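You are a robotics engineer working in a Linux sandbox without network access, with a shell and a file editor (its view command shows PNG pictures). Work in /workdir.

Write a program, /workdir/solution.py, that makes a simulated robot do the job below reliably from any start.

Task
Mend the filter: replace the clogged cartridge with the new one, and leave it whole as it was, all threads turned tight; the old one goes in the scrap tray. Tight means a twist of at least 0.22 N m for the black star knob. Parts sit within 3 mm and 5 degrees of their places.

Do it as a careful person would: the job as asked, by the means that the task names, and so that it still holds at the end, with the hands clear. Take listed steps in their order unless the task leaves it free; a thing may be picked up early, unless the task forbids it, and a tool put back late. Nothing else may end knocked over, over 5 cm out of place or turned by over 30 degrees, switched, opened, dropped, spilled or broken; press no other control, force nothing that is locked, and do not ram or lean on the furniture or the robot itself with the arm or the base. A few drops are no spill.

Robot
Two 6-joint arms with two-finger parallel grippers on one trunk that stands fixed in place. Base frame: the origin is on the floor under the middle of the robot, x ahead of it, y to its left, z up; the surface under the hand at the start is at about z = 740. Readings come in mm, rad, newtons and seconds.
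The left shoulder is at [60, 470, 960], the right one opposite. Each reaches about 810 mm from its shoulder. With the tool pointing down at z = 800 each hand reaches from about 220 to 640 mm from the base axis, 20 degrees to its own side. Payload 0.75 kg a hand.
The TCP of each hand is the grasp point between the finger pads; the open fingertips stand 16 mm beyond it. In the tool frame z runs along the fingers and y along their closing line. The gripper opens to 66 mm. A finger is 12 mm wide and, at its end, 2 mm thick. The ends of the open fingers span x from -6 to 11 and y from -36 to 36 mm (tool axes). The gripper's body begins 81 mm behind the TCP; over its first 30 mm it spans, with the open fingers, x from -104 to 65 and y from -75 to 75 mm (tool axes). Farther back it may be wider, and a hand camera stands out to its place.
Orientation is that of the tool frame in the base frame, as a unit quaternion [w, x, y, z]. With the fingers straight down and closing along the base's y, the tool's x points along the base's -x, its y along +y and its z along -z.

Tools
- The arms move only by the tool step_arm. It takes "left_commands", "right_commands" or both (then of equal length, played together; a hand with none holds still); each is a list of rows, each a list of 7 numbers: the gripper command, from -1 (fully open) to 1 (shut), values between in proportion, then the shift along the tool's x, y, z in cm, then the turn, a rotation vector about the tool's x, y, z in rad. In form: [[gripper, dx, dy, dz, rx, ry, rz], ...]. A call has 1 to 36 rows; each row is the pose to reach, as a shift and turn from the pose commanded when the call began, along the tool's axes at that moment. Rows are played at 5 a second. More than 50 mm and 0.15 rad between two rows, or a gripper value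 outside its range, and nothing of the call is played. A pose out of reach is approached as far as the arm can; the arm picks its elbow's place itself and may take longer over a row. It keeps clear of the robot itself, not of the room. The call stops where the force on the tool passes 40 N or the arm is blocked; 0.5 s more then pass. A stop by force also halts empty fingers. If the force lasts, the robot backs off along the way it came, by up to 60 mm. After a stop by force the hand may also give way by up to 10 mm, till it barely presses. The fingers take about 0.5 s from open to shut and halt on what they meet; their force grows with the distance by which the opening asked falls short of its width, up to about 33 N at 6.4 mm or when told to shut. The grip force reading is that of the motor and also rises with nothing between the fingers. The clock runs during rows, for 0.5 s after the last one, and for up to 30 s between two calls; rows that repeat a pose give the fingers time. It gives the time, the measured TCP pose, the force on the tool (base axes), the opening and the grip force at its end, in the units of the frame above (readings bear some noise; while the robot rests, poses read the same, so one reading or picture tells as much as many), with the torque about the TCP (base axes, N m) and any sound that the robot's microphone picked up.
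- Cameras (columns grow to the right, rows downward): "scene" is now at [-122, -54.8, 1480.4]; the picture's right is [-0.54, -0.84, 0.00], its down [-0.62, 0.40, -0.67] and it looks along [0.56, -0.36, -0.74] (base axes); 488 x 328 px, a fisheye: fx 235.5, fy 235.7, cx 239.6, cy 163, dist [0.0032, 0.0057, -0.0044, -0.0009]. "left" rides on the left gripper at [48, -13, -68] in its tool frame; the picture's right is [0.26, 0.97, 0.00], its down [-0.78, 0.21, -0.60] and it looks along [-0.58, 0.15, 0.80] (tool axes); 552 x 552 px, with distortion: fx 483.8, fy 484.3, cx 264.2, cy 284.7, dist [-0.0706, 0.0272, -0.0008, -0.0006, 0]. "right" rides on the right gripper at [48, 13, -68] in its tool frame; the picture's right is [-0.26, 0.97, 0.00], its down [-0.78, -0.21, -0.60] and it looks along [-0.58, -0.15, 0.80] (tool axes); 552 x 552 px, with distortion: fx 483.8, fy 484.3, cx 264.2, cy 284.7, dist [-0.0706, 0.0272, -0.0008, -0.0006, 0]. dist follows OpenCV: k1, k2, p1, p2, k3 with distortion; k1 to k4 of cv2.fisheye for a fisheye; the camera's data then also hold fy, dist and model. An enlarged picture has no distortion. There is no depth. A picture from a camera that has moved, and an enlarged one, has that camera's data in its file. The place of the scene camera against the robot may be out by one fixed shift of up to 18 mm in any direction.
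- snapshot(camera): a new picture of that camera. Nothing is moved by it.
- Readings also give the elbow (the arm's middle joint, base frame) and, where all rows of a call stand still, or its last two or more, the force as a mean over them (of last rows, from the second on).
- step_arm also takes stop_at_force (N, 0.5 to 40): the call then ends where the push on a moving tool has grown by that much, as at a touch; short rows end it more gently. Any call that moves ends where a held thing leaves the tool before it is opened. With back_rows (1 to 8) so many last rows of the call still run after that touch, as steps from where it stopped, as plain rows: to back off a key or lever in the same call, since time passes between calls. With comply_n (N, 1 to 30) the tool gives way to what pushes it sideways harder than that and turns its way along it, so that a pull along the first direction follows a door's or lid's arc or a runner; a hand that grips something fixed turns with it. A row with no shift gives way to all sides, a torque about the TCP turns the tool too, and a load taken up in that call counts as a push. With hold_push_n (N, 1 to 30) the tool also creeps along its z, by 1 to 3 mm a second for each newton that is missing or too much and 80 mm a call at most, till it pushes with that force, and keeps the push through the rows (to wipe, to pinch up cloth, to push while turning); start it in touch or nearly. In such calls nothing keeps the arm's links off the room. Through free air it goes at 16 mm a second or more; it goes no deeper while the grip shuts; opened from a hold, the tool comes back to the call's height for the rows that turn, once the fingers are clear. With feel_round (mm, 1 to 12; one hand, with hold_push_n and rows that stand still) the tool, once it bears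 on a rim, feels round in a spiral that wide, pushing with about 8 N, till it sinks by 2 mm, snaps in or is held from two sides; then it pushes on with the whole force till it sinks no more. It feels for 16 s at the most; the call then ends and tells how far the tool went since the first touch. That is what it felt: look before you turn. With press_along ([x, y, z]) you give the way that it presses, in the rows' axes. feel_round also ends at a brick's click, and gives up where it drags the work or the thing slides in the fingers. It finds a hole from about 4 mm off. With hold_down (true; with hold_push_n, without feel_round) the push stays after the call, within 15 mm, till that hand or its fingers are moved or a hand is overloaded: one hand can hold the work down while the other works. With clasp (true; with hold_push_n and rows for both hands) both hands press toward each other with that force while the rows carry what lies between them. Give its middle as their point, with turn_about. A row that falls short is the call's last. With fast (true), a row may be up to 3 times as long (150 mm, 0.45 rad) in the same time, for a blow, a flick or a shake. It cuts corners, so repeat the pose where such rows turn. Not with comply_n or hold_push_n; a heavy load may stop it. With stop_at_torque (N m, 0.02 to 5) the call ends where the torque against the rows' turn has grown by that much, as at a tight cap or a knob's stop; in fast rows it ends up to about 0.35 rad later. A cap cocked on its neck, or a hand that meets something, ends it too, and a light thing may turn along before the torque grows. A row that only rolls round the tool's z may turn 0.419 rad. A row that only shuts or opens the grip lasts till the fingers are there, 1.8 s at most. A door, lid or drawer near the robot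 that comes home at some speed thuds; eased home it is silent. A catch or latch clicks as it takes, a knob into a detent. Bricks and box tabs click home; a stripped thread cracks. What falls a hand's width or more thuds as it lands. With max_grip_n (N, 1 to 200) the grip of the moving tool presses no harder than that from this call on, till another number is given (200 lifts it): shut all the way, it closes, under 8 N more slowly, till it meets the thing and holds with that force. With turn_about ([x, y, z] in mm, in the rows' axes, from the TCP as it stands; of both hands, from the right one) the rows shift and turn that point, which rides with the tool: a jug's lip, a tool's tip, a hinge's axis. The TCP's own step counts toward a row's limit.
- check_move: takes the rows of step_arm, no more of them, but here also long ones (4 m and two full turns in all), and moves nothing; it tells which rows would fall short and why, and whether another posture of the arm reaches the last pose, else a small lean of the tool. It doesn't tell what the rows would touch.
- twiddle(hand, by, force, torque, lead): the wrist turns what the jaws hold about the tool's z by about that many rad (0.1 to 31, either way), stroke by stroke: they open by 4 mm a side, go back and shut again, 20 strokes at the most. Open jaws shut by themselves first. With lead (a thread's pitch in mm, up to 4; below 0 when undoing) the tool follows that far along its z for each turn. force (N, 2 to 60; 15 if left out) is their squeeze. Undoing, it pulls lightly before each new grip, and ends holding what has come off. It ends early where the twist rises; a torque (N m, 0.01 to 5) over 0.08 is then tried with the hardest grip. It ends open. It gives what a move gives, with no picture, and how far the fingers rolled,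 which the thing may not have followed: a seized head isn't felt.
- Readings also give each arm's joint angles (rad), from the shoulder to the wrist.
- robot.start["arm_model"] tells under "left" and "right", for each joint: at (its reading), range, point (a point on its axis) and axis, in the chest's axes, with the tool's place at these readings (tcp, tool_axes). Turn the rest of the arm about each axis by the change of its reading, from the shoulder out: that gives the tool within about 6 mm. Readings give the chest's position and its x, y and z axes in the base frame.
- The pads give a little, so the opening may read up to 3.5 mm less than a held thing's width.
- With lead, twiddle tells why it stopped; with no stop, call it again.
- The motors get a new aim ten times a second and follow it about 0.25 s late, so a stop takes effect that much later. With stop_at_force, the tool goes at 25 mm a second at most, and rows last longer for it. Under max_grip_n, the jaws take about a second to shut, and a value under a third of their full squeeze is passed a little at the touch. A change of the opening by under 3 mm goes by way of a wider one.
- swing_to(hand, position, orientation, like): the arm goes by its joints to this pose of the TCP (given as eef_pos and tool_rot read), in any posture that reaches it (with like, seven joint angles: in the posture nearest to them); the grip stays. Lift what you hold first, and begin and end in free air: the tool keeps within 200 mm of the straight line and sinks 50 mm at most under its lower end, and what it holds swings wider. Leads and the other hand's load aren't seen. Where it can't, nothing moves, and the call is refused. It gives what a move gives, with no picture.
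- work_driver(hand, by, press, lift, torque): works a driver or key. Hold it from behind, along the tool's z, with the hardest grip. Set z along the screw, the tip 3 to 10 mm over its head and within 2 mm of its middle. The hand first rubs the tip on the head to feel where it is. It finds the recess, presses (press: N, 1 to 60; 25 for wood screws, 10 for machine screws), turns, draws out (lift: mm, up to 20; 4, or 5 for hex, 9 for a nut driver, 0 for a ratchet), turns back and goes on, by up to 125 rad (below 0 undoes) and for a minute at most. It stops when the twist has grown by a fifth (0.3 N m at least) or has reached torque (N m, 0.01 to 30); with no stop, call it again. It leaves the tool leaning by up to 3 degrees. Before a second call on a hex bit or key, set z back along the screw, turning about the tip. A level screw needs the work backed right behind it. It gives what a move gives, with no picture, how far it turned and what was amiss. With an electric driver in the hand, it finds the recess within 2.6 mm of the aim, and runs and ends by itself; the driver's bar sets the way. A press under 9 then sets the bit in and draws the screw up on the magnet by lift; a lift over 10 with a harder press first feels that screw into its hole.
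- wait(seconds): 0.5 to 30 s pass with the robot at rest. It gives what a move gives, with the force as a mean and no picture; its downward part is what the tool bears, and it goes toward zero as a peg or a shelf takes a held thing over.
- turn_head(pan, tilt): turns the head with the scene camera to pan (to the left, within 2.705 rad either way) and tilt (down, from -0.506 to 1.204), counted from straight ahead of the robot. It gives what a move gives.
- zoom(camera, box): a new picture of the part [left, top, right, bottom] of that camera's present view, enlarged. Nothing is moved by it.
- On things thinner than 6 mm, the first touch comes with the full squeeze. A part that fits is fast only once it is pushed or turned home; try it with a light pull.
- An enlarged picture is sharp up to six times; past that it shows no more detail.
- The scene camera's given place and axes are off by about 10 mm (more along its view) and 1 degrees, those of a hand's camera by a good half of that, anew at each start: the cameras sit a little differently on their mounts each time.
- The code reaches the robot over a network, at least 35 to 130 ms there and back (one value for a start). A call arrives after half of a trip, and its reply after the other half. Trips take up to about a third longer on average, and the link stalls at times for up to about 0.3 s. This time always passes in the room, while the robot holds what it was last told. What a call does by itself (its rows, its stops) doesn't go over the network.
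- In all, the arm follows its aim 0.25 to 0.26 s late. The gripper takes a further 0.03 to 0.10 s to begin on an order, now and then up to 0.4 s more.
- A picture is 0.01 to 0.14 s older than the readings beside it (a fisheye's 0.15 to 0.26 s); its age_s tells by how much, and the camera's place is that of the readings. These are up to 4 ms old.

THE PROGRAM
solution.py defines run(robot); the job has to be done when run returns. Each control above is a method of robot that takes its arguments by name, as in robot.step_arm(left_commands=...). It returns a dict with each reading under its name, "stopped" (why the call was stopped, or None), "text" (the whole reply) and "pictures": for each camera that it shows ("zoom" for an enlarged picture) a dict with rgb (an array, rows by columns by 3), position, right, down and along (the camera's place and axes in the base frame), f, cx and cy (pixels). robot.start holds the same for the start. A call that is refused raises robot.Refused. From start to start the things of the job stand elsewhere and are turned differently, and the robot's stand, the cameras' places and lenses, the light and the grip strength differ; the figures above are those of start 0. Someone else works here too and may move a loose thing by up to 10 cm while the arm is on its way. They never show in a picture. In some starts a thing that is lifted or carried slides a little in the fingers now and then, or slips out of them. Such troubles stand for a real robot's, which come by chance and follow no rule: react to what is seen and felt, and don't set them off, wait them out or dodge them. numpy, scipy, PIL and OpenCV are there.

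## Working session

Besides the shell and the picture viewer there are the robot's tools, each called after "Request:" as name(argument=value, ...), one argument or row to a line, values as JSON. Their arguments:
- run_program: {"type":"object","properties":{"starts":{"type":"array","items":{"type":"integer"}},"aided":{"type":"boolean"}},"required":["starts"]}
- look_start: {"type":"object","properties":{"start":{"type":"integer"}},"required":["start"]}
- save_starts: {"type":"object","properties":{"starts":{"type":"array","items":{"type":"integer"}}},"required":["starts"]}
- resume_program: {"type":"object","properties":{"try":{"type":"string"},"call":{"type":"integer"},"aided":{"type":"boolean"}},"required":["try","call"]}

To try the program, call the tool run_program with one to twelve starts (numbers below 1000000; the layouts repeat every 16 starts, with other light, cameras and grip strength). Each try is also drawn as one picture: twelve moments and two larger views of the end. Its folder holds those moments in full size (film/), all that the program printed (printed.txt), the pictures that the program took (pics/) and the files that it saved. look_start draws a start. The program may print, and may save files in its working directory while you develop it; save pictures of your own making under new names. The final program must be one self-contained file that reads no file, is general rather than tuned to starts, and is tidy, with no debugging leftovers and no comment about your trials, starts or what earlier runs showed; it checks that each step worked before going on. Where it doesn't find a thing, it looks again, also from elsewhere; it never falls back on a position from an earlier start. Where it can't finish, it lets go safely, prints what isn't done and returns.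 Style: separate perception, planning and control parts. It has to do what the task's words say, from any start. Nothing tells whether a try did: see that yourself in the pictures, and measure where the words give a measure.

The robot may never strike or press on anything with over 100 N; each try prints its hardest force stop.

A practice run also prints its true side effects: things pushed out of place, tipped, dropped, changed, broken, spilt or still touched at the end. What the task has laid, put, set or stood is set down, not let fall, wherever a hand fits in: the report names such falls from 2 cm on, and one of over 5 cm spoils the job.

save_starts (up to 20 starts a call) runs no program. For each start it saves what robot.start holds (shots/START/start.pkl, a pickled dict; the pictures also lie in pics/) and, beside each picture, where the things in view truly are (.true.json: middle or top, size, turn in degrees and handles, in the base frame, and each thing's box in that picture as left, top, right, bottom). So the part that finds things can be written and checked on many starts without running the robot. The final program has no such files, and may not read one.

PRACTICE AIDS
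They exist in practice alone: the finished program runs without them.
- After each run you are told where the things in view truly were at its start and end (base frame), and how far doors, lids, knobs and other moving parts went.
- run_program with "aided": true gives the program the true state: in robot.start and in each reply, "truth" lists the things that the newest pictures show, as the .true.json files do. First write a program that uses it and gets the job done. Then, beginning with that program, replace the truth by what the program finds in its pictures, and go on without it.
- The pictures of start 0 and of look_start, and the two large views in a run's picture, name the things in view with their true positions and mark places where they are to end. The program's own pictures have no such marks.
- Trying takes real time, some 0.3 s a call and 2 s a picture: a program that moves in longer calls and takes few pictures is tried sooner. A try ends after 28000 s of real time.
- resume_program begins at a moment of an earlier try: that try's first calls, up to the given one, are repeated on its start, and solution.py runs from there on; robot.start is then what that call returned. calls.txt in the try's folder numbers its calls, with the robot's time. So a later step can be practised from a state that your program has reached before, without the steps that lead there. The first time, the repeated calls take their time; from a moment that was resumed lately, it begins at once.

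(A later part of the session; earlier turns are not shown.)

```bash
cd /workdir && cat src/f_arm.py
```

```text
# =====================================================================================
# Control: one arm
# =====================================================================================

SIDES = {"left": 1, "right": -1}
JOINTS = [0, 1, 3, 4, 5, 6]
OPEN = 66.0
NOMINAL_MOUNT = {"left": pose((47.6, -12.7, -68.3), turn([-0.54397, -0.41916, 1.26430])),
                 "right": pose((47.6, 12.7, -68.3), turn([-0.44883, -0.58271, 1.75925]))}


class Kinematics:
    def __init__(self, model, chest):
        self.at = np.array(model["at"])[JOINTS]
        self.limits = np.array(model["range"])[JOINTS]
        self.points = np.array(model["point"])[JOINTS] + chest
        self.axes = unit(np.array(model["axis"])[JOINTS])
        self.tool = pose(np.add(model["tcp"], chest), turn(rotvec_of(np.transpose(model["tool_axes"]))))
        self.shoulder = self.points[1]

    def forward(self, angles):
        """The tool's pose, its Jacobian, and a point on each joint."""
        link, axes, points = np.eye(4), [], []
        for axis, point, rotation in zip(self.axes, self.points, turn(self.axes * (angles - self.at)[:, None])):
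            axes.append(link[:3, :3] @ axis)
            points.append(apply(link, point))
            link = link @ pose(point - rotation @ point, rotation)
        tool, axes, points = link @ self.tool, np.array(axes), np.array(points)
        return tool, np.r_[np.cross(axes, tool[:3, 3] - points).T, axes.T], points

    def inverse(self, goal, angles):
        for _ in range(30):
            tool, jacobian, _ = self.forward(angles)
            step = np.linalg.lstsq(jacobian, gap(goal, tool), rcond=1e-7)[0]
            size = np.abs(step).max()
            angles = angles + step * min(1, 0.3 / max(size, 1e-9))
            angles[2] = max(angles[2], 0.3)
            if size < 1e-5:
                break
        return angles


class ErrorField:
    """How the hand's true pose differs from its reading: a Gaussian process over the arm's postures.

    It holds offsets of the joints, of the arm's foot and of the camera, and a small part that
    varies from posture to posture.
    """

    SCALES = np.r_[[0.5 * DEG] * 3, [2.4 * DEG] * 3, [7.0] * 3, [0.25 * DEG] * 2, 0.7 * DEG, [0.5] * 3, [0.3 * DEG] * 3]
    LOCAL = spread(0.45, 0.45, 0.45, 0.14, 0.14, 0.14)
    NOISE = spread(0.12, 0.12, 0.12, 0.05, 0.05, 0.04)

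    def __init__(self, kinematics):
        self.kinematics = kinematics
        self.postures, self.features, self.errors, self.noises = [], [], [], []
        self.factor = self.weights = None

    def _features(self, angles):
        tool, jacobian, _ = self.kinematics.forward(angles)
        foot = adjoint(pose((400, 0, TABLE) - tool[:3, 3]))
        return np.c_[jacobian, foot, np.kron(np.eye(2), tool[:3, :3])] * self.SCALES

    def _kernel(self, postures, features):
        """Covariance between the errors at these postures and those that were observed."""
        apart = ((np.array(postures)[:, None] - np.array(self.postures)) ** 2).sum(2)
        return np.vstack(features) @ np.vstack(self.features).T + np.kron(np.exp(-apart / 0.6), self.LOCAL)

    def observe(self, angles, error, doubt):
        self.postures.append(angles)
        self.features.append(self._features(angles))
        self.errors.append(error)
        self.noises.append(doubt + self.NOISE)
        matrix = self._kernel(self.postures, self.features)
        for i, noise in enumerate(self.noises):
            matrix[6 * i:6 * i + 6, 6 * i:6 * i + 6] += noise
        self.factor = cho_factor(matrix)
        self.weights = cho_solve(self.factor, np.concatenate(self.errors))

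    def mean(self, angles):
        return self._kernel([angles], [self._features(angles)]) @ self.weights if self.errors else np.zeros(6)

    def doubt(self, angles):
        features = self._features(angles)
        doubt = features @ features.T + self.LOCAL + self.NOISE
        if self.errors:
            kernel = self._kernel([angles], [features])
            doubt -= kernel @ cho_solve(self.factor, kernel.T)
        return doubt


class Arm:
    """Moves one hand to true poses, in spite of friction in the joints and errors in the readings.

    A joint only moves once its command leads it by a certain angle, which differs with the
    direction and the load. Paths are commanded with that lead.
    """

    STIFFNESS = np.array([43, 265, 227, 10.4, 37, 10.4]) * 1000

    def __init__(self, robot, name):
        self.robot, self.name, self.side = robot, name, SIDES[name]
        self.kinematics = Kinematics(robot.start["arm_model"][name], np.array(robot.start["chest position"]))
        self.field = ErrorField(self.kinematics)
        self.mount = NOMINAL_MOUNT[name]
        self.opening = OPEN
        self.held = None          # the part in the fingers
        self.grip = None          # its pose in the tool frame
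        self.read(robot.start)
        self.command = self.reading
        self.adrift = True        # whether the commanded pose is only roughly known

    # ---- state

    def read(self, reply):
        w, x, y, z = reply[self.name + "_tool_rot"]
        self.reading = pose(reply[self.name + "_eef_pos"], Rotation.from_quat([x, y, z, w]).as_matrix())
        self.joints = list(reply[self.name + "_joint angles"])
        self.angles = self.kinematics.inverse(self.reading, np.array(self.joints)[JOINTS])
        self.width = reply[self.name + "_width"]
        self.force = np.array(reply[self.name + "_ft_force"])
        self.torque = np.array(reply[self.name + "_wrist_torque"])
        self.stopped = reply["stopped"]
        if self.held:
            self.held.pose = self.pose @ self.grip

    @property
    def pose(self):
        return nudged(self.reading, self.field.mean(self.angles))

    @property
    def shoulder(self):
        """The shoulder's place, corrected as the wrist's is."""
        wrist = (0, 0, -HAND_LENGTH)
        return self.kinematics.shoulder + apply(self.pose, wrist) - apply(self.reading, wrist)

    def angles_for(self, goal, near):
        """Joint readings at which the hand truly has this pose."""
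        for _ in range(2):
            aim = nudged(goal, -self.field.mean(near))
            near = self.kinematics.inverse(aim, near)
        low, high = self.kinematics.limits.T
        if norm(gap(aim, self.kinematics.forward(near)[0])) > 1 or (near < low).any() or (near > high).any():
            raise Trouble(f"the {self.name} arm cannot reach {np.round(goal[:3, 3])}")
        return near

    def look(self):
        picture = Picture(self.robot.snapshot(camera=self.name)["pictures"][self.name])
        picture.camera = self.pose @ self.mount
        picture.cover_fingers(self.mount, self.width)
        return picture

    # ---- moving

    def _leads(self, angles, push=0.0):
        """The leads at which the joints begin to move backwards and forwards; push is downward, in N."""
        _, jacobian, points = self.kinematics.forward(angles)
        upper, fore = norm(points[2, :2] - points[1, :2]), norm(points[4, :2] - points[2, :2])
        shoulder = 12.3 + 0.09 * upper + 0.047 * fore
        leads = np.array([[-3.1, -shoulder, -15, -2.8, -4.4, -4.1], [2.5, -3.2, 2.2, 3.7, 5.3, 3.6]]) / 1000
        give, load = jacobian[2] / self.STIFFNESS, self.held.weight if self.held else 0.0
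        return leads + give * (load - push) + np.outer([-0.4, 0.4], np.abs(give) * load)

    def send(self, rows, **options):
        """Command rows of (pose as it would be read, opening)."""
        for first in range(0, len(rows), 36):
            part = rows[first:first + 36]
            steps = [[1 - 2 * opening / OPEN, *(untwist(inv(self.command) @ goal) * [0.1, 0.1, 0.1, 1, 1, 1])]
                     for goal, opening in part]
            self.read(self.robot.step_arm(**{self.name + "_commands": np.round(steps, 5).tolist()}, **options))
            self.command, self.opening = part[-1]
            if self.stopped:
                self.command, self.adrift = self.reading, True
                return

    def rows_along(self, start, path, openings, push=0.0):
        """Rows that lead the joints from start through the angles of the path."""
        marks = np.array([start, *path])
        ways = np.zeros(6)
        rows = []
        for i, (angles, opening) in enumerate(zip(marks, [self.opening, *openings])):
            ahead = marks[min(i + 1, len(path))] - marks[max(i - 1, 0)]
            ways = np.where(np.abs(ahead) > 4e-4, np.sign(ahead), ways)
            low, high = self._leads(angles, push * i / len(path))
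            rows.append(((low + high) / 2 + ways * (high - low) / 2 * (0.8 if i == 0 else 1) + angles, opening))
        rows += [rows[-1], rows[-1], ((low + high) / 2 + angles, opening)]
        result, before = [], self.command
        for angles, opening in rows:
            goal = self.kinematics.forward(angles)[0]
            step = gap(goal, before)
            count = int(max(norm(step[:3]) / 48, norm(step[3:]) / 0.146)) + 1
            result += [(stop, opening) for stop in between(before, goal, count)]
            before = goal
        return result

    def move(self, *goals, pace=30.0, opening=None, push=0.0, **options):
        """Go along straight lines through the true poses, at most pace mm a row."""
        if self.adrift:
            self.swing(self.kinematics.forward(self.angles + self._leads(self.angles).mean(0))[0], like=self.joints)
        path, here, angles = [], self.pose, self.angles
        for goal in goals:
            step = gap(goal, here)
            for stop in between(here, goal, int(max(norm(step[:3]) / pace, norm(step[3:]) / 0.125)) + 1):
                angles = self.angles_for(stop, angles)
                path.append(angles)
            here = goal
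        openings = [self.opening if opening is None else opening] * len(path)
        self.send(self.rows_along(self.angles, path, openings, push), **options)

    def settle(self, goal, tolerance, **options):
        """Move to the goal, and again until the hand lies within the tolerance of it."""
        aim = goal
        for attempt in range(4):
            self.move(aim, **options)
            miss = gap(goal, self.pose)[:3]
            if self.stopped or norm(miss * [1, 1, 0.5]) <= tolerance:
                break
            if attempt:
                aim = pose(0.6 * miss) @ aim

    def strokes(self, middle, count, way, pitch_of_thread, opening, **options):
        """Turn what stands under the hand: shut, turn, open, turn back. way is 1 for clockwise.

        middle is the hand's pose halfway through a stroke; it begins and ends at a stroke's start.
        """
        climb = -way * pitch_of_thread * STROKE / (2 * np.pi)
        if abs(pitch_of(middle)) < DEG:
            cycle = [(0, 0, 0), (0.5, 0, 0), (1, 0, 0), (1, 0, 0), (1, 1, opening), (0.5, 1, opening), (0, 1, opening)]
            rows = [(self.command @ shift(z=-climb * (stroke + done)) @ spin(way * STROKE * part), width)
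                    for stroke in range(count) for part, done, width in cycle]
            for first in range(0, len(rows), 35):
                self.send(rows[first:first + 35], **options)
                if self.stopped:
                    break
            return
        sweep = [0, 0, *np.linspace(0, 1, 7), 1]
        cycle = [(part, part, 0) for part in sweep] + [(1 - part, 1, opening) for part in sweep]
        path, angles = [], self.angles
        for stroke in range(count):
            for part, done, _ in cycle:
                hand = nudged(middle, np.array([0, 0, climb * (stroke + done), 0, 0, way * STROKE * (0.5 - part)]))
                angles = self.angles_for(hand, angles)
                path.append(angles)
        self.send(self.rows_along(path[0], path, [width for _, _, width in cycle] * count), **options)

    def twist_on(self, angle):
        """Turn the command clockwise about the upright through the TCP; gives the twist that is felt."""
        upright = self.pose[2, :3]
        self.send([(self.command @ pose(rotation=turn(-upright * angle)), self.opening)] * 2)
        return self.torque[2]

    def set_opening(self, opening, **options):
        self.send([(self.command, opening)] * 2, **options)

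    def swing(self, goal, **options):
        """Go to a pose by the joints, which also makes the commanded pose known."""
        x, y, z, w = Rotation.from_matrix(goal[:3, :3]).as_quat()
        self.read(self.robot.swing_to(hand=self.name, position=goal[:3, 3].tolist(), orientation=[w, x, y, z],
                                      **options))
        self.command, self.adrift = goal, bool(self.stopped)

    # ---- learning where the hand truly is

    def locate(self, picture, landmark, others=(), loose=np.zeros((6, 6))):
        """Correct the hand's pose by a landmark in its picture; loose is the doubt of the landmark's pose.

        Gives the landmark's pose as the corrected hand sees it, or None if it was not seen well.
        """
        to_mark = adjoint(inv(landmark.pose) @ pose(self.pose[:3, 3]))
        doubt = to_mark @ self.field.doubt(self.angles) @ to_mark.T
        _, fit = sight(picture, landmark.shape, landmark.pose, 2 * doubt + loose, others)
        if fit.share < 0.55 or fit.count < 50 or fit.surprise > 25:
            return None
        noise = inv(to_mark.T @ fit.information @ to_mark + inv(spread(30, 30, 30, 10, 10, 10)))
        noise += inv(to_mark) @ loose @ inv(to_mark).T
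        self.field.observe(self.angles, gap(landmark.pose @ inv(self.mount @ fit.placed), self.reading), noise)
        picture.camera = self.pose @ self.mount
        return picture.camera @ fit.placed

    def see_grip(self, picture):
        """Measure how the held part lies in the fingers; it may have slid or swung."""
        to_part = adjoint(inv(self.grip))
        doubt = to_part @ spread(1.2, 0.7, 1.2, 0.8, 1.5, 1.5) @ to_part.T
        swung = to_part @ spread(3, 0.8, 3, 1, 8, 2) @ to_part.T
        fit, *slid = (search(picture, self.held.shape, inv(self.mount) @ pose(-drop * self.pose[2, :3]) @ self.grip, how)
                      for drop, how in ((0, doubt), (3, doubt), (6, doubt), (9, doubt), (12, doubt), (3, swung)))
        if max(map(Fit.merit, slid)) > fit.merit() + 0.08:
            fit = max(slid, key=Fit.merit)
        if fit.merit() > 0.4:
            self.grip = self.mount @ fit.placed
        self.held.pose = self.pose @ self.grip
        return fit.merit() > 0.4


class Head:
    """The scene camera, turned to the table; correction removes the error of its given pose."""

    def __init__(self, robot):
        self.robot = robot
        robot.turn_head(pan=0.0, tilt=0.93)
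        self.wide = Picture(robot.snapshot(camera="scene")["pictures"]["scene"])
        self.correction = np.eye(4)

    def view(self, place=(420, 0, TABLE), half=480.0):
        """An enlarged picture of the table round the place."""
        corners = np.array(place) + np.array([(x, y, 0) for x in (-0.4, 0.4) for y in (-1, 1)]) * half
        pixels = self.wide.pixels_of(apply(inv(self.correction), corners))
        low, high = np.maximum(pixels.min(0), 0), np.minimum(pixels.max(0), self.wide.size - 1)
        box = [int(edge) for edge in (*low, *high)]
        picture = Picture(self.robot.zoom(camera="scene", box=box)["pictures"]["zoom"])
        picture.camera = self.correction @ picture.camera
        return picture
```

```bash
cd /workdir && cat src/g_job.py
```

```text
# =====================================================================================
# Control: the job
# =====================================================================================

THREAD_PITCH = 1.25
FINAL_TWIST = 0.45       # N m as read; the joint's friction takes about 0.05 of it
ATTEMPTS = 6


class Lost(Exception):
    """A thing is not where it was thought to be."""

    def __init__(self, thing, how):
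        super().__init__(f"the {thing.name} {how}")
        self.thing = thing


class Job:
    def __init__(self, robot):
        self.robot = robot
        self.bench = Bench()
        self.arms = [Arm(robot, name) for name in SIDES]
        self.head = None
        self.busy = None          # the arm that is away from its rest

    # ---- getting about

    @staticmethod
    def rest_of(arm):
        return hand_pose((260, arm.side * 520, 1020), 0.0, pitch_of(arm.pose) if arm.held else 0.0)

    def check(self, arm):
        """After a move: is the part still held, and did the hand get through?"""
        part = arm.held
        if part and arm.width < 0.6 * part.width:
            arm.held = None
            raise Lost(part, "slipped out of the fingers")
        if arm.stopped:
            raise Trouble(f"the {arm.name} hand was {arm.stopped}")

    def move(self, arm, *goals, **options):
        arm.move(*goals, **options)
        self.check(arm)

    def travel(self, arm, goal, opening=None):
        if self.busy is not arm:
            self.withdraw()
        self.busy = arm
        self.move(arm, *plan_route(self.bench, arm, goal), pace=40, opening=opening)

    def withdraw(self):
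        if self.busy:
            self.travel(self.busy, self.rest_of(self.busy))
            self.busy = None

    # ---- looking

    def look(self, arm):
        """A picture from the hand. It also corrects the hand's pose, and that of a held part."""
        picture = arm.look()
        if arm.held:
            arm.see_grip(picture)
        landmark, itself = self.bench.landmark()
        arm.locate(picture, landmark, self.bench.things(*itself))
        if arm.held:
            arm.held.pose = arm.pose @ arm.grip
        return picture

    def spot(self, arm, part):
        """Look at a part that is not held and note where it is."""
        picture, others = self.look(arm), self.bench.things(part)
        fitted = self.bench.is_fitted(part)
        doubt = spread(part.doubt, part.doubt, 1.0, 0.8, 0.8, 0.1 if part.is_round else part.doubt)
        if fitted:
            doubt = spread(1.0, 1.0, 2.5, 1, 1, 0.1 if part.is_round else 1)
        where, fit = sight(picture, part.shape, self.bench.settled(part), doubt, others)
        if fit.merit() < 0.45:
            places = [] if fitted else strays(picture, part, others)[:3]
            found = (find_standing(picture, part, place, others) for place in places
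                     if norm((place - part.pose[:3, 3])[:2]) < 130)
            where = next((where for where in found if where is not None), None)
            if where is None:
                raise Lost(part, "is not where it was")
        part.pose, part.doubt = standing(where[:2, 3], yaw_of(where), where[2, 3]), 2.5

    def take_overview(self):
        self.withdraw()
        self.bench.overview = self.head.view()
        self.bench.bare = table_mask(self.bench.overview)[0]
        return self.bench.overview

    def find(self, thing):
        """Search the table for a thing with the scene camera."""
        bench = self.bench
        for _ in range(3):
            overview = self.take_overview()
            tray = find_tray(overview)
            if tray is not None:
                bench.tray.pose = tray
            if thing is bench.tray:
                if tray is not None:
                    return
                continue
            others = bench.things(thing)
            for place in strays(overview, thing, others)[:5]:
                where = find_standing(self.head.view(place, 130), thing, place, others)
                if where is not None:
                    thing.pose, thing.doubt = where, 8.0
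                    return
        raise Trouble(f"the {thing.name} cannot be found")

    def survey(self):
        """Find the filter, the tray, the leaflet and the new cartridge, and calibrate both hands."""
        bench = self.bench
        for arm in self.arms:
            arm.swing(self.rest_of(arm))
        self.head = Head(self.robot)
        for place, half in (((420, 0, TABLE), 480), ((400, 0, TABLE), 300), ((420, 200, TABLE), 300),
                            ((420, -200, TABLE), 300)):
            seen = find_filter(self.head.view(place, half))
            if seen is not None:
                break
        else:
            raise Trouble("the filter cannot be found")
        self.place_filter(standing(seen[:2, 3], yaw_of(seen)), seen)
        self.survey_surroundings()
        for arm in self.arms:
            self.calibrate(arm, anchor=arm is self.arms[0])
        self.survey_surroundings()
        self.find(bench.parts["new"])

    def place_filter(self, where, seen):
        """Note that the filter, which the scene camera shows at `seen`, truly stands at `where`."""
        bench = self.bench
        self.head.correction = where @ inv(seen) @ self.head.correction
        bench.housing.pose = where
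        for key, part in bench.parts.items():
            if key != "new":
                part.pose = where @ shift(0, part.aside, KNOB_TIGHT if part.aside else part.seat)

    def survey_surroundings(self):
        bench = self.bench
        self.find(bench.tray)
        bench.leaflet.pose = find_leaflet(bench.overview, bench.things(bench.leaflet))

    def calibrate(self, arm, anchor):
        """Find the camera's place on the hand, then the hand's true pose. The anchor also fixes the filter's place."""
        bench = self.bench
        middle = bench.housing.pose[:3, 3]
        for ahead, aside in ((-20, 400), (-60, 330), (40, 440)):
            self.travel(arm, hand_pose(middle + (ahead, arm.side * aside, 185), 0.0, -15 * DEG))
            views = []
            for opening in (40, OPEN):
                arm.set_opening(opening)
                views.append((Picture(self.robot.snapshot(camera=arm.name)["pictures"][arm.name]), arm.width))
            arm.mount, share = find_mount(views, NOMINAL_MOUNT[arm.name])
            if share > 0.6:
                break
        else:
            raise Trouble(f"the {arm.name} camera cannot make out its fingers")
        sightings = 0
        for ahead, aside, up, yaw in ((-60, 150, 220, 60), (0, 140, 185, 90), (-110, 110, 210, 40),
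                                      (-20, 170, 230, 80), (-130, 60, 200, 25)):
            self.travel(arm, least_pitch(arm, middle + (ahead, arm.side * aside, up), -arm.side * yaw * DEG))
            landmark, itself = bench.landmark()
            loose = spread(20, 20, 0, 0, 0, 0) * (anchor and not sightings)
            seen = arm.locate(arm.look(), landmark, bench.things(*itself), loose)
            if seen is not None:
                if loose.any():
                    self.place_filter(standing(seen[:2, 3], yaw_of(landmark.pose)), landmark.pose)
                sightings += 1
                if sightings == 2:
                    return
        raise Trouble(f"the {arm.name} camera cannot make out the filter")

    # ---- taking and leaving parts

    def approach(self, part, hold):
        """Bring the open fingers round the part."""
        arm = hold.arm

        def over(height):
            return hand_pose(part.pose[:3, 3] + UP * (part.grip + height), hold.facing, hold.pitch)

        for _ in range(3):
            self.travel(arm, over(HOVER), OPEN)
            self.spot(arm, part)
            if norm(gap(over(HOVER), arm.pose)[:2]) < 8:
                break
        self.move(arm, over(25), pace=10, opening=part.opening)
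        self.move(arm, over(0), pace=7)
        self.centre_on(part, hold)

    def centre_on(self, part, hold):
        arm = hold.arm
        for _ in range(3):
            before = part.pose
            self.spot(arm, part)
            if norm(gap(part.pose, before)[:2]) > 6:
                raise Lost(part, "has been moved")
            goal = hand_pose(part.pose[:3, 3] + UP * part.grip, hold.facing, hold.pitch)
            miss = norm(gap(goal, arm.pose)[:3])
            if miss > 1.3:
                arm.settle(goal, 1.0, pace=4)
            if miss < 3:
                return

    def grasp(self, arm, part):
        arm.set_opening(0)
        if abs(arm.width - part.width) > 3.5:
            arm.set_opening(part.opening)
            raise Lost(part, "was not gripped")
        grip = inv(arm.pose) @ part.pose
        arm.held, arm.grip = part, shift(y=-apply(grip, UP * part.grip)[1]) @ grip

    def draw_out(self, arm, part):
        """Lift straight up until the part is free of its guide."""
        rise = TABLE + part.entry + 6 - part.pose[2, 3] if self.bench.is_fitted(part) else 10
        self.move(arm, shift(z=rise) @ arm.pose, pace=6)

    def release(self, arm):
        part, arm.held = arm.held, None
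        part.doubt = 3.0
        arm.set_opening(part.opening)
        self.move(arm, shift(z=25) @ arm.pose, pace=7)
        self.move(arm, shift(z=HOVER - 25) @ arm.pose, opening=OPEN)

    @staticmethod
    def hand_for(hold, offset):
        """The hand's pose at which the held part stands upright at this offset from its target."""
        arm = hold.arm
        yaw = yaw_of(hold.target)
        if arm.held.is_round:
            yaw = hold.last_facing - facing(inv(arm.grip))
        foot = hold.target[:3, 3] + offset
        return standing(foot, yaw, foot[2]) @ inv(arm.grip)

    def set_down(self, part, hold):
        arm, bench = hold.arm, self.bench
        into_tray = hold.target[2, 3] > TABLE + 1
        self.travel(arm, self.hand_for(hold, UP * (75 if into_tray else 30)))
        self.look(arm)
        if into_tray and has_left(self.head.view(bench.tray.pose[:3, 3], 250), bench.tray):
            raise Lost(bench.tray, "is not where it was")
        self.move(arm, self.hand_for(hold, UP * 25), self.hand_for(hold, UP * 8), pace=12)
        self.move(arm, self.hand_for(hold, UP * -1), pace=3, push=0.5)
        self.release(arm)
        part.pose = standing(part.pose[:2, 3], yaw_of(part.pose), hold.target[2, 3])
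        self.spot(arm, part)

    def insert(self, part, hold):
        """Lower the part onto its guide; where it meets the guide's top instead, lift it and try beside."""
        arm = hold.arm
        depth = part.entry - part.seat

        def height():
            return part.pose[2, 3] - hold.target[2, 3]

        self.travel(arm, self.hand_for(hold, UP * (lift_over(self.bench, part, hold.target[:3, 3]) - 6)))
        self.look(arm)
        arm.settle(self.hand_for(hold, UP * (depth + 18)), 1.5, pace=8)
        self.check(arm)
        tries = [np.zeros(3)] * 2 + [0.8 * part.play * ring * heading(k * 2.4) for ring in (1, 1.7) for k in range(6)]
        for offset in tries:
            self.look(arm)
            arm.settle(self.hand_for(hold, offset + UP * (depth + 4.5)), 0.35 * part.play, pace=5)
            self.check(arm)
            self.move(arm, self.hand_for(hold, offset + UP * (depth - 6)), pace=2, push=1.0)
            if height() < depth - 3.5:
                self.move(arm, self.hand_for(hold, UP * -1), pace=4, push=1.5)
                if height() < 2.5:
                    break
            self.move(arm, shift(z=depth + 12 - height()) @ arm.pose, pace=4)
        else:
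            raise Trouble(f"the {part.name} does not go into its place")
        self.release(arm)
        part.pose = self.bench.seat_of(part) @ spin(0 if part.is_round else np.pi * round(yaw_of(inv(hold.target) @ part.pose) / np.pi))
        self.spot(arm, part)
        if abs(height()) > 3:
            raise Lost(part, "is not seated")

    def bring(self, part, destination):
        """Bring a part "aside", into the "tray" or into the "filter", whatever happens to it on the way."""
        bench = self.bench
        targets = {"aside": lambda arm: spots_aside(bench, part, [arm.shoulder]),
                   "between": lambda arm: spots_aside(bench, part, [each.shoulder for each in self.arms]),
                   "tray": lambda arm: [(0, bench.tray.pose @ shift(z=TRAY_FLOOR))],
                   "filter": lambda arm: [(0, bench.seat_of(part))]}
        for _ in range(ATTEMPTS):
            try:
                leg = destination
                hold = plan_carry(bench, self.arms, part, targets[leg])
                if not np.isfinite(hold.cost):
                    leg = "between"
                    hold = plan_carry(bench, self.arms, part, targets[leg])
                if not np.isfinite(hold.cost):
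                    raise Trouble(f"no hand can get at the {part.name}")
                if hold.arm.held is not part:
                    self.approach(part, hold)
                    self.grasp(hold.arm, part)
                    self.draw_out(hold.arm, part)
                (self.insert if leg == "filter" else self.set_down)(part, hold)
                if leg == destination:
                    return
            except Lost as lost:
                print(f"Looking again: {lost}.")
                self.find(lost.thing)
        raise Trouble(f"the {part.name} keeps getting away")

    # ---- knobs

    def turning_hold(self, knob):
        hold = plan_turning(self.bench, self.arms, knob)
        if not np.isfinite(hold.cost):
            raise Trouble(f"no hand can turn the {knob.name}")
        self.approach(knob, hold)
        return hold

    def to_stroke_start(self, knob, hold, way):
        """Centre the open fingers on the knob, turned back for a stroke; gives the pose halfway through it."""
        grasp = self.bench.seat_of(knob)[:3, 3] * [1, 1, 0] + UP * (knob.pose[2, 3] + knob.grip)
        hold.arm.settle(hand_pose(grasp, hold.facing + way * STROKE / 2, hold.pitch), 1.3, pace=5)
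        self.check(hold.arm)
        return hand_pose(grasp, hold.facing, hold.pitch)

    def turn_knob(self, knob, hold, count, way, **options):
        """Make so many strokes and look how high the knob then stands; tells whether its twist stopped them."""
        arm = hold.arm
        arm.strokes(self.to_stroke_start(knob, hold, way), count, way, THREAD_PITCH, knob.opening - 4, **options)
        stopped = bool(arm.stopped)
        if stopped:
            arm.set_opening(knob.opening - 4)
        knob.pose[2, 3] = np.clip(arm.pose[2, 3] - knob.grip, TABLE + KNOB_TIGHT, TABLE + knob.seat)
        self.spot(arm, knob)
        return stopped

    def unscrew(self, knob):
        """Undo the knob and lift it off its stud."""
        hold = self.turning_hold(knob)
        arm = hold.arm
        per_stroke = THREAD_PITCH * STROKE / (2 * np.pi)
        for _ in range(10):
            strokes = int((TABLE + knob.seat - knob.pose[2, 3]) / per_stroke) + 6
            self.turn_knob(knob, hold, int(np.clip(strokes, 5, 15)), -1)
            if strokes > 15 or knob.pose[2, 3] < TABLE + knob.seat - 0.8:
                continue
            self.move(arm, hand_pose(knob.pose[:3, 3] + UP * knob.grip, hold.facing, hold.pitch), pace=5)
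            self.grasp(arm, knob)
            start = arm.pose
            self.move(arm, shift(z=6) @ start, pace=2, push=-1.0)
            if arm.pose[2, 3] - start[2, 3] > 4:
                self.move(arm, shift(z=20) @ start, pace=4)
                return
            self.move(arm, start, pace=3)
            arm.held = None
            arm.set_opening(knob.opening)
        raise Trouble(f"the {knob.name} does not come off")

    def tighten(self, knob, hold):
        """Turn in small steps until the twist is felt; gives the twist that was reached."""
        arm = hold.arm
        self.to_stroke_start(knob, hold, 1)
        arm.set_opening(0)
        felt = 0.0
        for _ in range(int(STROKE / 0.04)):
            felt = max(felt, arm.twist_on(0.04))
            if felt >= FINAL_TWIST:
                break
        arm.set_opening(knob.opening - 4)
        return felt

    def screw(self, knob):
        """Turn a knob that sits on its stud down until it is tight."""
        hold = self.turning_hold(knob)
        for _ in range(12):
            stopped = self.turn_knob(knob, hold, 15, 1, stop_at_torque=0.2)
            if stopped and knob.pose[2, 3] < TABLE + KNOB_TIGHT + 1.2 and self.tighten(knob, hold) >= FINAL_TWIST:
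                self.move(hold.arm, hand_pose(hold.arm.pose[:3, 3], hold.facing, hold.pitch), pace=5)
                self.move(hold.arm, shift(z=HOVER) @ hold.arm.pose, pace=8)
                return
        raise Trouble(f"the {knob.name} does not get tight")

    # ---- the whole job

    def take_off(self, knob):
        try:
            self.unscrew(knob)
        except Lost as lost:
            print(f"Looking again: {lost}.")
            self.find(knob)
            return
        self.bring(knob, "aside")

    def steps(self):
        parts = self.bench.parts
        knobs = [parts["left knob"], parts["right knob"]]
        inner = [parts["hood"], parts["spring"], parts["plate"]]
        return [("look over the table", self.survey, ()),
                *((f"take off the {knob.name}", self.take_off, (knob,)) for knob in knobs),
                *((f"take out the {part.name}", self.bring, (part, "aside")) for part in inner),
                ("put the clogged cartridge in the scrap tray", self.bring, (parts["old"], "tray")),
                *((f"fit the {part.name}", self.bring, (part, "filter")) for part in [parts["new"], *inner[::-1]]),
                *(step for knob in knobs[::-1] for step in ((f"fit the {knob.name}", self.bring, (knob, "filter")),
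                                                            (f"tighten the {knob.name}", self.screw, (knob,)))),
                ("clear the hands", self.withdraw, ())]

    def let_go(self):
        """Set down what is held and take the hands away, as far as that can be done."""
        for arm in self.arms:
            try:
                if arm.held:
                    self.bring(arm.held, "aside")
                if self.busy is arm:
                    arm.set_opening(max(arm.opening, arm.width + 10 if arm.width < 56 else OPEN))
                    self.withdraw()
            except (Trouble, Lost, self.robot.Refused) as trouble:
                print(f"The {arm.name} hand stays where it is: {trouble}.")


def run(robot):
    job = Job(robot)
    steps = job.steps()
    for index, (_, step, arguments) in enumerate(steps):
        try:
            step(*arguments)
        except (Trouble, Lost, robot.Refused) as trouble:
            print(f"Stopped: {trouble}.")
            job.let_go()
            print("Not done: " + "; ".join(name for name, _, _ in steps[index:]) + ".")
            return
    print("The filter is mended, and the clogged cartridge is in the scrap tray.")
```

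```bash
cd /workdir && cat b.sh lib.sh dbg.py trace.py drop1.py drops.py ed.py
```

```text
#!/bin/bash
# src + debug + trace + optional extra text -> solution.py ; $2... = state files for resuming (the one matching robot.start is used)
cd /workdir; x="$1"; shift; (cat src/*.py dbg.py trace.py; echo "$x"; [ -n "$1" ] && python -c "import zlib,sys;print('ST=',repr([zlib.compress(open(f,'rb').read()) for f in sys.argv[1:]]))" "$@") > solution.py; python -m py_compile solution.py
#!/bin/bash
cd /workdir; cat src/*.py dbg.py > lib.py

import pickle, time, traceback
np.set_printoptions(precision=1,suppress=True,linewidth=200)
DD=np.r_[1,1,1,57.3,57.3,57.3]
def overlay(pic,items,name,k=1):
    im=cv2.resize((255*(pic.rgb[:,:,::-1]/255.)**0.7).astype(np.uint8),None,fx=k,fy=k,interpolation=cv2.INTER_CUBIC)
    for shape,where in items:
        others=[(s,inv(pic.camera)@w) for s,w in items if w is not where]
        if len(shape.curves):
          for u in visible_edges(pic,shape,inv(pic.camera)@where,others)[1]: cv2.circle(im,tuple(np.round(((u+.5)*k-.5)*16).astype(int)),14,(0,255,255),-1,cv2.LINE_AA,4)
    cv2.imwrite(name if name.endswith('jpg') else name+'.png',im)
def unkeep(f):
    d=pickle.load(open(f,'rb')); p=Picture.__new__(Picture); p.__dict__.update(d); p._nearness=None; p._blurred={}
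    p.tones=cv2.GaussianBlur(np.sqrt(p.rgb.astype(np.float32)/255+0.004),(0,0),0.8); return p
def load(f):
    d=pickle.load(open(f,'rb')); d['rgb']=cv2.imdecode(d.pop('png'),1); p=Picture.__new__(Picture); p.__dict__.update(d); p._nearness=None; p._blurred={}
    p.tones=cv2.GaussianBlur(np.sqrt(p.rgb.astype(np.float32)/255+0.004),(0,0),0.8); p.covered=np.zeros(p.rgb.shape[:2],bool)
    if 'mount' in d: p.cover_fingers(p.mount,p.width)
    p.bench=Bench(); names=dict(d['things'])
    for t in [p.bench.housing,p.bench.tray,p.bench.leaflet,*p.bench.parts.values()]: t.pose=names.get(t.name)
    return p
def crop(p,point,half=70,k=2,marks=()):
    u=p.pixels_of(np.array(point,float)); M=np.float32([[k,0,k*(half-u[0])],[0,k,k*(half-u[1])]])
    im=cv2.warpAffine((255*(p.rgb[:,:,::-1]/255.)**0.7).astype(np.uint8),M,(2*half*k,2*half*k),flags=cv2.INTER_CUBIC)
    for m in marks: cv2.circle(im,tuple(np.round((M@[*m,1])*16).astype(int)),12,(0,255,255),-1,cv2.LINE_AA,4)
    return im
def sheet(ims,cols,name):
    ims=list(ims); ims+=[ims[0]*0]*(-len(ims)%cols); cv2.imwrite(name,np.vstack([np.hstack(ims[i:i+cols]) for i in range(0,len(ims),cols)]))

# ---- tracing (development only)
class Spy:
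    """counts calls, remembers the truth"""
    def __init__(s,r,n=0): s.r=r; s.start=r.start; s.Refused=r.Refused; s.n=n; s.truth={}; s.clock=0; s.last=[]
    def __getattr__(s,name):
        f=getattr(s.r,name)
        def g(**k):
            try: out=f(**k)
            finally: s.n+=1
            s.clock=out.get('clock',s.clock)
            if 'truth' in out: s.last=out['truth']
            if out.get('stopped'): L('   STOP',out['stopped'][:110])
            for l in out.get('text','').split('\n'):
                if any(w in l.lower() for w in('sound','thud','crack','click')): L('   HEARD',l[:150])
            return out
        return g
_print=print
def L(*a):
    with open('log.txt','a') as f: _print('%4d %4.0f'%(SPY.n,SPY.clock),*a,file=f)
    if a[0] in('FAILED','DONE','   HEARD','SAYS'): _print(SPY.n,*a)
def print(*a): L('SAYS',*a)
TN={'clogged cartridge':'clogged cartridge','new cartridge':'cartridge','pressure plate':'pressure plate','spring':'filter spring','hood':'filter hood','left knob':'black star knob','right knob':'black star knob','scrap tray':'scrap tray'}
def terr(part):
    """estimate minus truth (frame offset removed by the filter's first place)"""
    c=[t for t in SPY.last if t['name']==TN.get(part.name) and 'centre' in t]
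    if not c or part.pose is None: return ''
    m=apply(part.pose,UP*getattr(part,'height',30)/2)-OFF; t=min(c,key=lambda t:norm(m-t['centre']))
    return 'err %s tilt %s'%(m-t['centre'],t['tilt'])
OFF=np.zeros(3); JOB=None; FITS=[]
def wrapm(cls,name,after=None,before=None):
    f=getattr(cls,name)
    def g(self,*a,**k):
        if before: before(self,*a,**k)
        r=f(self,*a,**k)
        if after: after(r,self,*a,**k)
        return r
    setattr(cls,name,g)
_search=search
def search(*a,**k):
    f=_search(*a,**k); FITS.append(f); return f
def fs(): 
    s=' '.join('%.2f/%d/%.0f'%(f.share,f.count,f.surprise) for f in FITS[-2:]); FITS.clear(); return s
def save_pic(p,arm=None):
    d={a:b for a,b in p.__dict__.items() if a not in('tones','_blurred','_nearness','rgb','covered')}
    d['things']=[(t.name,t.pose) for t in JOB.bench.things()]; d['truth']=SPY.last; d['png']=cv2.imencode('.jpg',p.rgb,[1,97])[1]; d['off']=OFF
    if arm: d.update(mount=arm.mount,width=arm.width,hand=arm.pose,held=arm.held and arm.held.name)
    pickle.dump(d,open('p%04d.pkl'%SPY.n,'wb'))
def _look(r,arm): global PIC,P0; PIC=r; P0=arm.pose
wrapm(Arm,'look',_look)
def _loc(r,arm,p,*a,**k):
    save_pic(p,arm)
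    if r is not None or arm.held: L('   loc',fs(),gap(arm.pose,P0)*DD if r is not None else '-')
wrapm(Arm,'locate',_loc)
def _sg0(arm,p): global G0; G0=arm.grip
wrapm(Arm,'see_grip',lambda r,arm,p:L('   grip',fs(),adjoint(G0)@untwist(inv(G0)@arm.grip)*DD,'w',arm.width,terr(arm.held)),_sg0)
wrapm(Job,'spot',lambda r,j,arm,part:L('   spot',part.name,fs(),part.pose[:3,3]-[0,0,TABLE],'hand',(arm.pose[:3,3]-part.pose[:3,3]-UP*part.grip),terr(part)))
wrapm(Head,'view',lambda r,h,*a:save_pic(r))
wrapm(Job,'find',lambda r,j,t:L('  found',t.name,fs(),t.pose[:3,3],terr(t)))
wrapm(Job,'grasp',lambda r,j,arm,p:L('  grasped',arm.width))
wrapm(Job,'tighten',lambda r,j,k,h:L('  twist',r,[(t['yaw'],t['foot_top_z'][0]) for t in SPY.last if 'knob' in t['name']]))
def hs(h): return '%s cost %.1f pitch %.0f facing %.0f'%(h.arm.name,h.cost,h.pitch/DEG,h.facing/DEG)+('' if h.target is None else ' -> %s %.0f'%(h.target[:3,3],h.last_facing/DEG))
wrapm(Job,'approach',None,lambda j,p,h:L('  approach',p.name,hs(h)))
wrapm(Job,'set_down',None,lambda j,p,h:L('  set down',hs(h)))
def _mv(r,j,arm,*g,**k):
    if k.get('push'): L('   push',k['push'],'miss',gap(arm.pose,g[-1])[:3],'F',arm.force,arm.held and terr(arm.held))
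wrapm(Job,'move',_mv)
def _st(r,arm,goal,tol,**k):
    if arm.held or norm(gap(arm.pose,goal)[:3])>2.5: L('   settle',gap(arm.pose,goal)[:3],arm.held and terr(arm.held))
wrapm(Arm,'settle',_st)
def _pf(r,j,where,seen):
    global OFF
    t=[t for t in SPY.start.get('truth',[]) if t['name']=='filter hood']
    if t: OFF=(where[:3,3]-t[0]['centre'])*[1,1,0]
    L('  filter',where[:3,3],'yaw %.1f'%(yaw_of(where)/DEG),'off',OFF)
wrapm(Job,'place_filter',_pf)
_fm=find_mount
def find_mount(v,n):
    m,s=_fm(v,n); L('  mount %.2f'%s,untwist(inv(n)@m)*DD); return m,s
class Pk(pickle.Pickler):
    def persistent_id(s,o):
        if o is SPY: return 'robot'
        for n in 'HOUSING HOOD KNOB SPRING PLATE CARTRIDGE TRAY LEAFLET ROBOT_PLATE'.split():
            if o is globals()[n]: return n
    def reducer_override(s,o):
        if type(o).__name__ in('Job','Bench','Arm','Head','Thing','Part','Kinematics','ErrorField','Picture') and not isinstance(o,type):
            d=dict(o.__dict__); d.pop('reply',None)
            if 'tones' in d: d['tones']=d['_nearness']=d['_blurred']=None; d['covered']=d['covered'][:1,:1]; d['rgb']=None
            if d.get('bare') is not None: d['bare']=np.packbits(d['bare'])
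            return getattr,(__import__('types').SimpleNamespace(x=__import__('types').SimpleNamespace(_c=type(o).__name__)),'x'),d
        return NotImplemented
def revive(o,memo):
    if type(o).__name__=='SimpleNamespace':
        if id(o) not in memo:
            c=globals()[o._c]; n=memo[id(o)]=c.__new__(c)
            n.__dict__.update({k:revive(v,memo) for k,v in o.__dict__.items() if k!='_c'})
            if o._c=='Picture': n.covered=np.zeros(n.size[::-1],bool)
            if o._c=='Bench' and n.bare is not None: n.bare=np.unpackbits(n.bare)[:n.overview.size.prod()].reshape(n.overview.size[::-1])>0
        return memo[id(o)]
    if isinstance(o,list): return [revive(v,memo) for v in o]
    if isinstance(o,dict): return {k:revive(v,memo) for k,v in o.items()}
    return o
class Up(pickle.Unpickler):
    def persistent_load(s,i): return SPY if i=='robot' else globals()[i]
STOP_AT=99
def run(robot):
    global SPY,JOB,OFF
    SPY=Spy(robot); first=0
    if 'ST' in globals():
        import io,zlib
        first,SPY.n,OFF,JOB=min((Up(io.BytesIO(zlib.decompress(s))).load() for s in ST),key=lambda e:sum(norm(a.reading[:3,3]-robot.start[a.name+'_eef_pos']) for a in e[3].arms)); JOB=revive(JOB,{})
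        fresh=filter_parts()
        for k,p in JOB.bench.parts.items(): p.__dict__.update({a:b for a,b in fresh[k].__dict__.items() if a not in('pose','doubt') and (a in('grip','width','opening','play','entry','seat') or a not in p.__dict__)})
        for a in JOB.arms: a.__dict__.setdefault('adrift',True); a.read(robot.start)
        if 'patch' in globals(): patch(JOB)
    else: JOB=Job(SPY)
    steps=JOB.steps()
    for i,(name,step,args) in list(enumerate(steps))[first:STOP_AT]:
        Pk(open('st%02d_%d.st'%(i,SPY.n),'wb')).dump((i,SPY.n,OFF,JOB)); L('STEP',i,name)
        try: step(*args)
        except Exception as e:
            L('FAILED',i,name,repr(e),fs()); L('TRACE',traceback.format_exc()); return
    L('DONE')
_ra=Arm.rows_along
def rows_along(self,start,path,openings,push=0.0):
    global LASTPATH
    LASTPATH=(start,path,push); return _ra(self,start,path,openings,push)
Arm.rows_along=rows_along
def _am(r,arm,*g,**k):
    start,path,push=LASTPATH
    with open('moves.pk','ab') as f: pickle.dump(dict(n=SPY.n,arm=arm.name,start=start,path=np.array(path[-4:]),rows=len(path),push=push,end=arm.angles,cmd=arm.kinematics.inverse(arm.command,arm.angles),held=arm.held and arm.held.name,F=arm.force,miss=gap(arm.pose,g[-1]),stopped=arm.stopped,leads=arm._leads(path[-1],push),J=arm.kinematics.forward(arm.angles)[1]),f)
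wrapm(Arm,'move',_am)
def truth_of(part,near):
    c=[t for t in SPY.last if t['name']==TN[part.name]]
    return min(c,key=lambda t:norm(np.array(t['centre'])+OFF-near)) if c else None
def patch(job):
    global STOP_AT
    STOP_AT=0; b=job.bench; rng=np.random.default_rng(SPY.n)
    for key in ('left knob','right knob','plate','spring','new','hood'):
      try:
        part=b.parts[key]; hold=plan_carry(b,job.arms,part,lambda arm:spots_aside(b,part,[arm.shoulder])); arm=hold.arm
        job.approach(part,hold); job.grasp(arm,part); job.draw_out(arm,part)
        for _ in range(200):
            r=rng.uniform(30,170) if key!='hood' else rng.uniform(190,260)
            at=b.housing.pose[:3,3]+r*heading(rng.uniform(-3.2,3.2))+UP*(rng.uniform(125,150)+part.grip)
            goal=hand_pose(at,np.arctan2(*(at-arm.shoulder)[1::-1])+rng.uniform(-.6,.6),rng.uniform(0,75)*DEG)
            if 300<at[0]<500 and posture_costs(arm.shoulder,[goal])[0]<1: break
        job.travel(arm,goal); arm.held=None; arm.set_opening(OPEN); SPY.wait(seconds=2); part.pose=None
        job.take_overview(); n0=SPY.n; t=truth_of(part,at*[1,1,0]+[0,0,760])
        if 'knob' in key:
            o=b.parts['right knob' if key=='left knob' else 'left knob']
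            t=max([t for t in SPY.last if t['name']==TN[part.name]],key=lambda t:norm(np.array(t['centre'])+OFF-o.pose[:3,3]))
        c=np.array(t['centre'])+OFF; _print(key,'from',at,'pitch %.0f'%(pitch_of(goal)/DEG),'->',t['centre'],t['tilt'])
        job.head.view(c,130); ns=[n0,SPY.n]
        arm=min(job.arms,key=lambda a:norm(c-a.shoulder)); out=np.arctan2(*(c-arm.shoulder)[1::-1])
        for h,y in ((max(c[2]+90,TABLE+150),out-.7),(max(c[2]+65,TABLE+125),out+.7)):
            job.travel(arm,least_pitch(arm,[c[0],c[1],h],y),OPEN); job.look(arm); ns.append(SPY.n)
        part.pose=standing(c,0,t['centre'][2]-part.height/2)
        open('drops.txt','a').write(repr((key,t,ns))+'\n')
      except Exception as e: _print(key,repr(e)[:100])
from lib import *
import glob
DROPS=[]
for f in sorted(glob.glob('runs/0*/drops.txt')):
    for l in open(f):
        key,t,ns=eval(l); DROPS.append((key,t,[f[:-9]+'p%04d.pkl'%n for n in ns]))
DROPS.sort(key=lambda d:d[0].split()[-1])
def truth(p,t):
    c=[u for u in p.truth if u['name']==t['name']]
    return min(c,key=lambda u:norm(np.subtract(u['centre'],t['centre']))) if c else t
if __name__=='__main__':
  for name,keys in (('a',('left knob','right knob','plate')),('b',('spring','new','hood'))):
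    ims=[]
    for i,(key,t,fs) in enumerate(DROPS):
        if key not in keys: continue
        for f in fs[1:]:
            p=load(f); c=np.array(truth(p,t)['centre'])+p.off
            half=int(0.85*max(t['size'])*p.focal[0]/norm(c-p.camera[:3,3]))+8
            im=cv2.resize(crop(p,c,half,2),(160,160),interpolation=cv2.INTER_AREA); cv2.putText(im,'%d %d'%(i,t['tilt']),(2,12),0,.45,(0,255,255)); ims.append(im)
    sheet(ims,9,f'tmp/{name}.png')
def sub(f,a,b,n=1):
    f='/workdir/'+f
    s=open(f).read(); assert s.count(a)>=1,(f,a); open(f,'w').write(s.replace(a,b) if n==0 else s.replace(a,b,n))
def between(f,a,b,new):
    """replace from the start of a up to (not including) b"""
    f='/workdir/'+f
    s=open(f).read(); i=s.index(a); j=s.index(b,i+1) if b else len(s); open(f,'w').write(s[:i]+new+s[j:])
```

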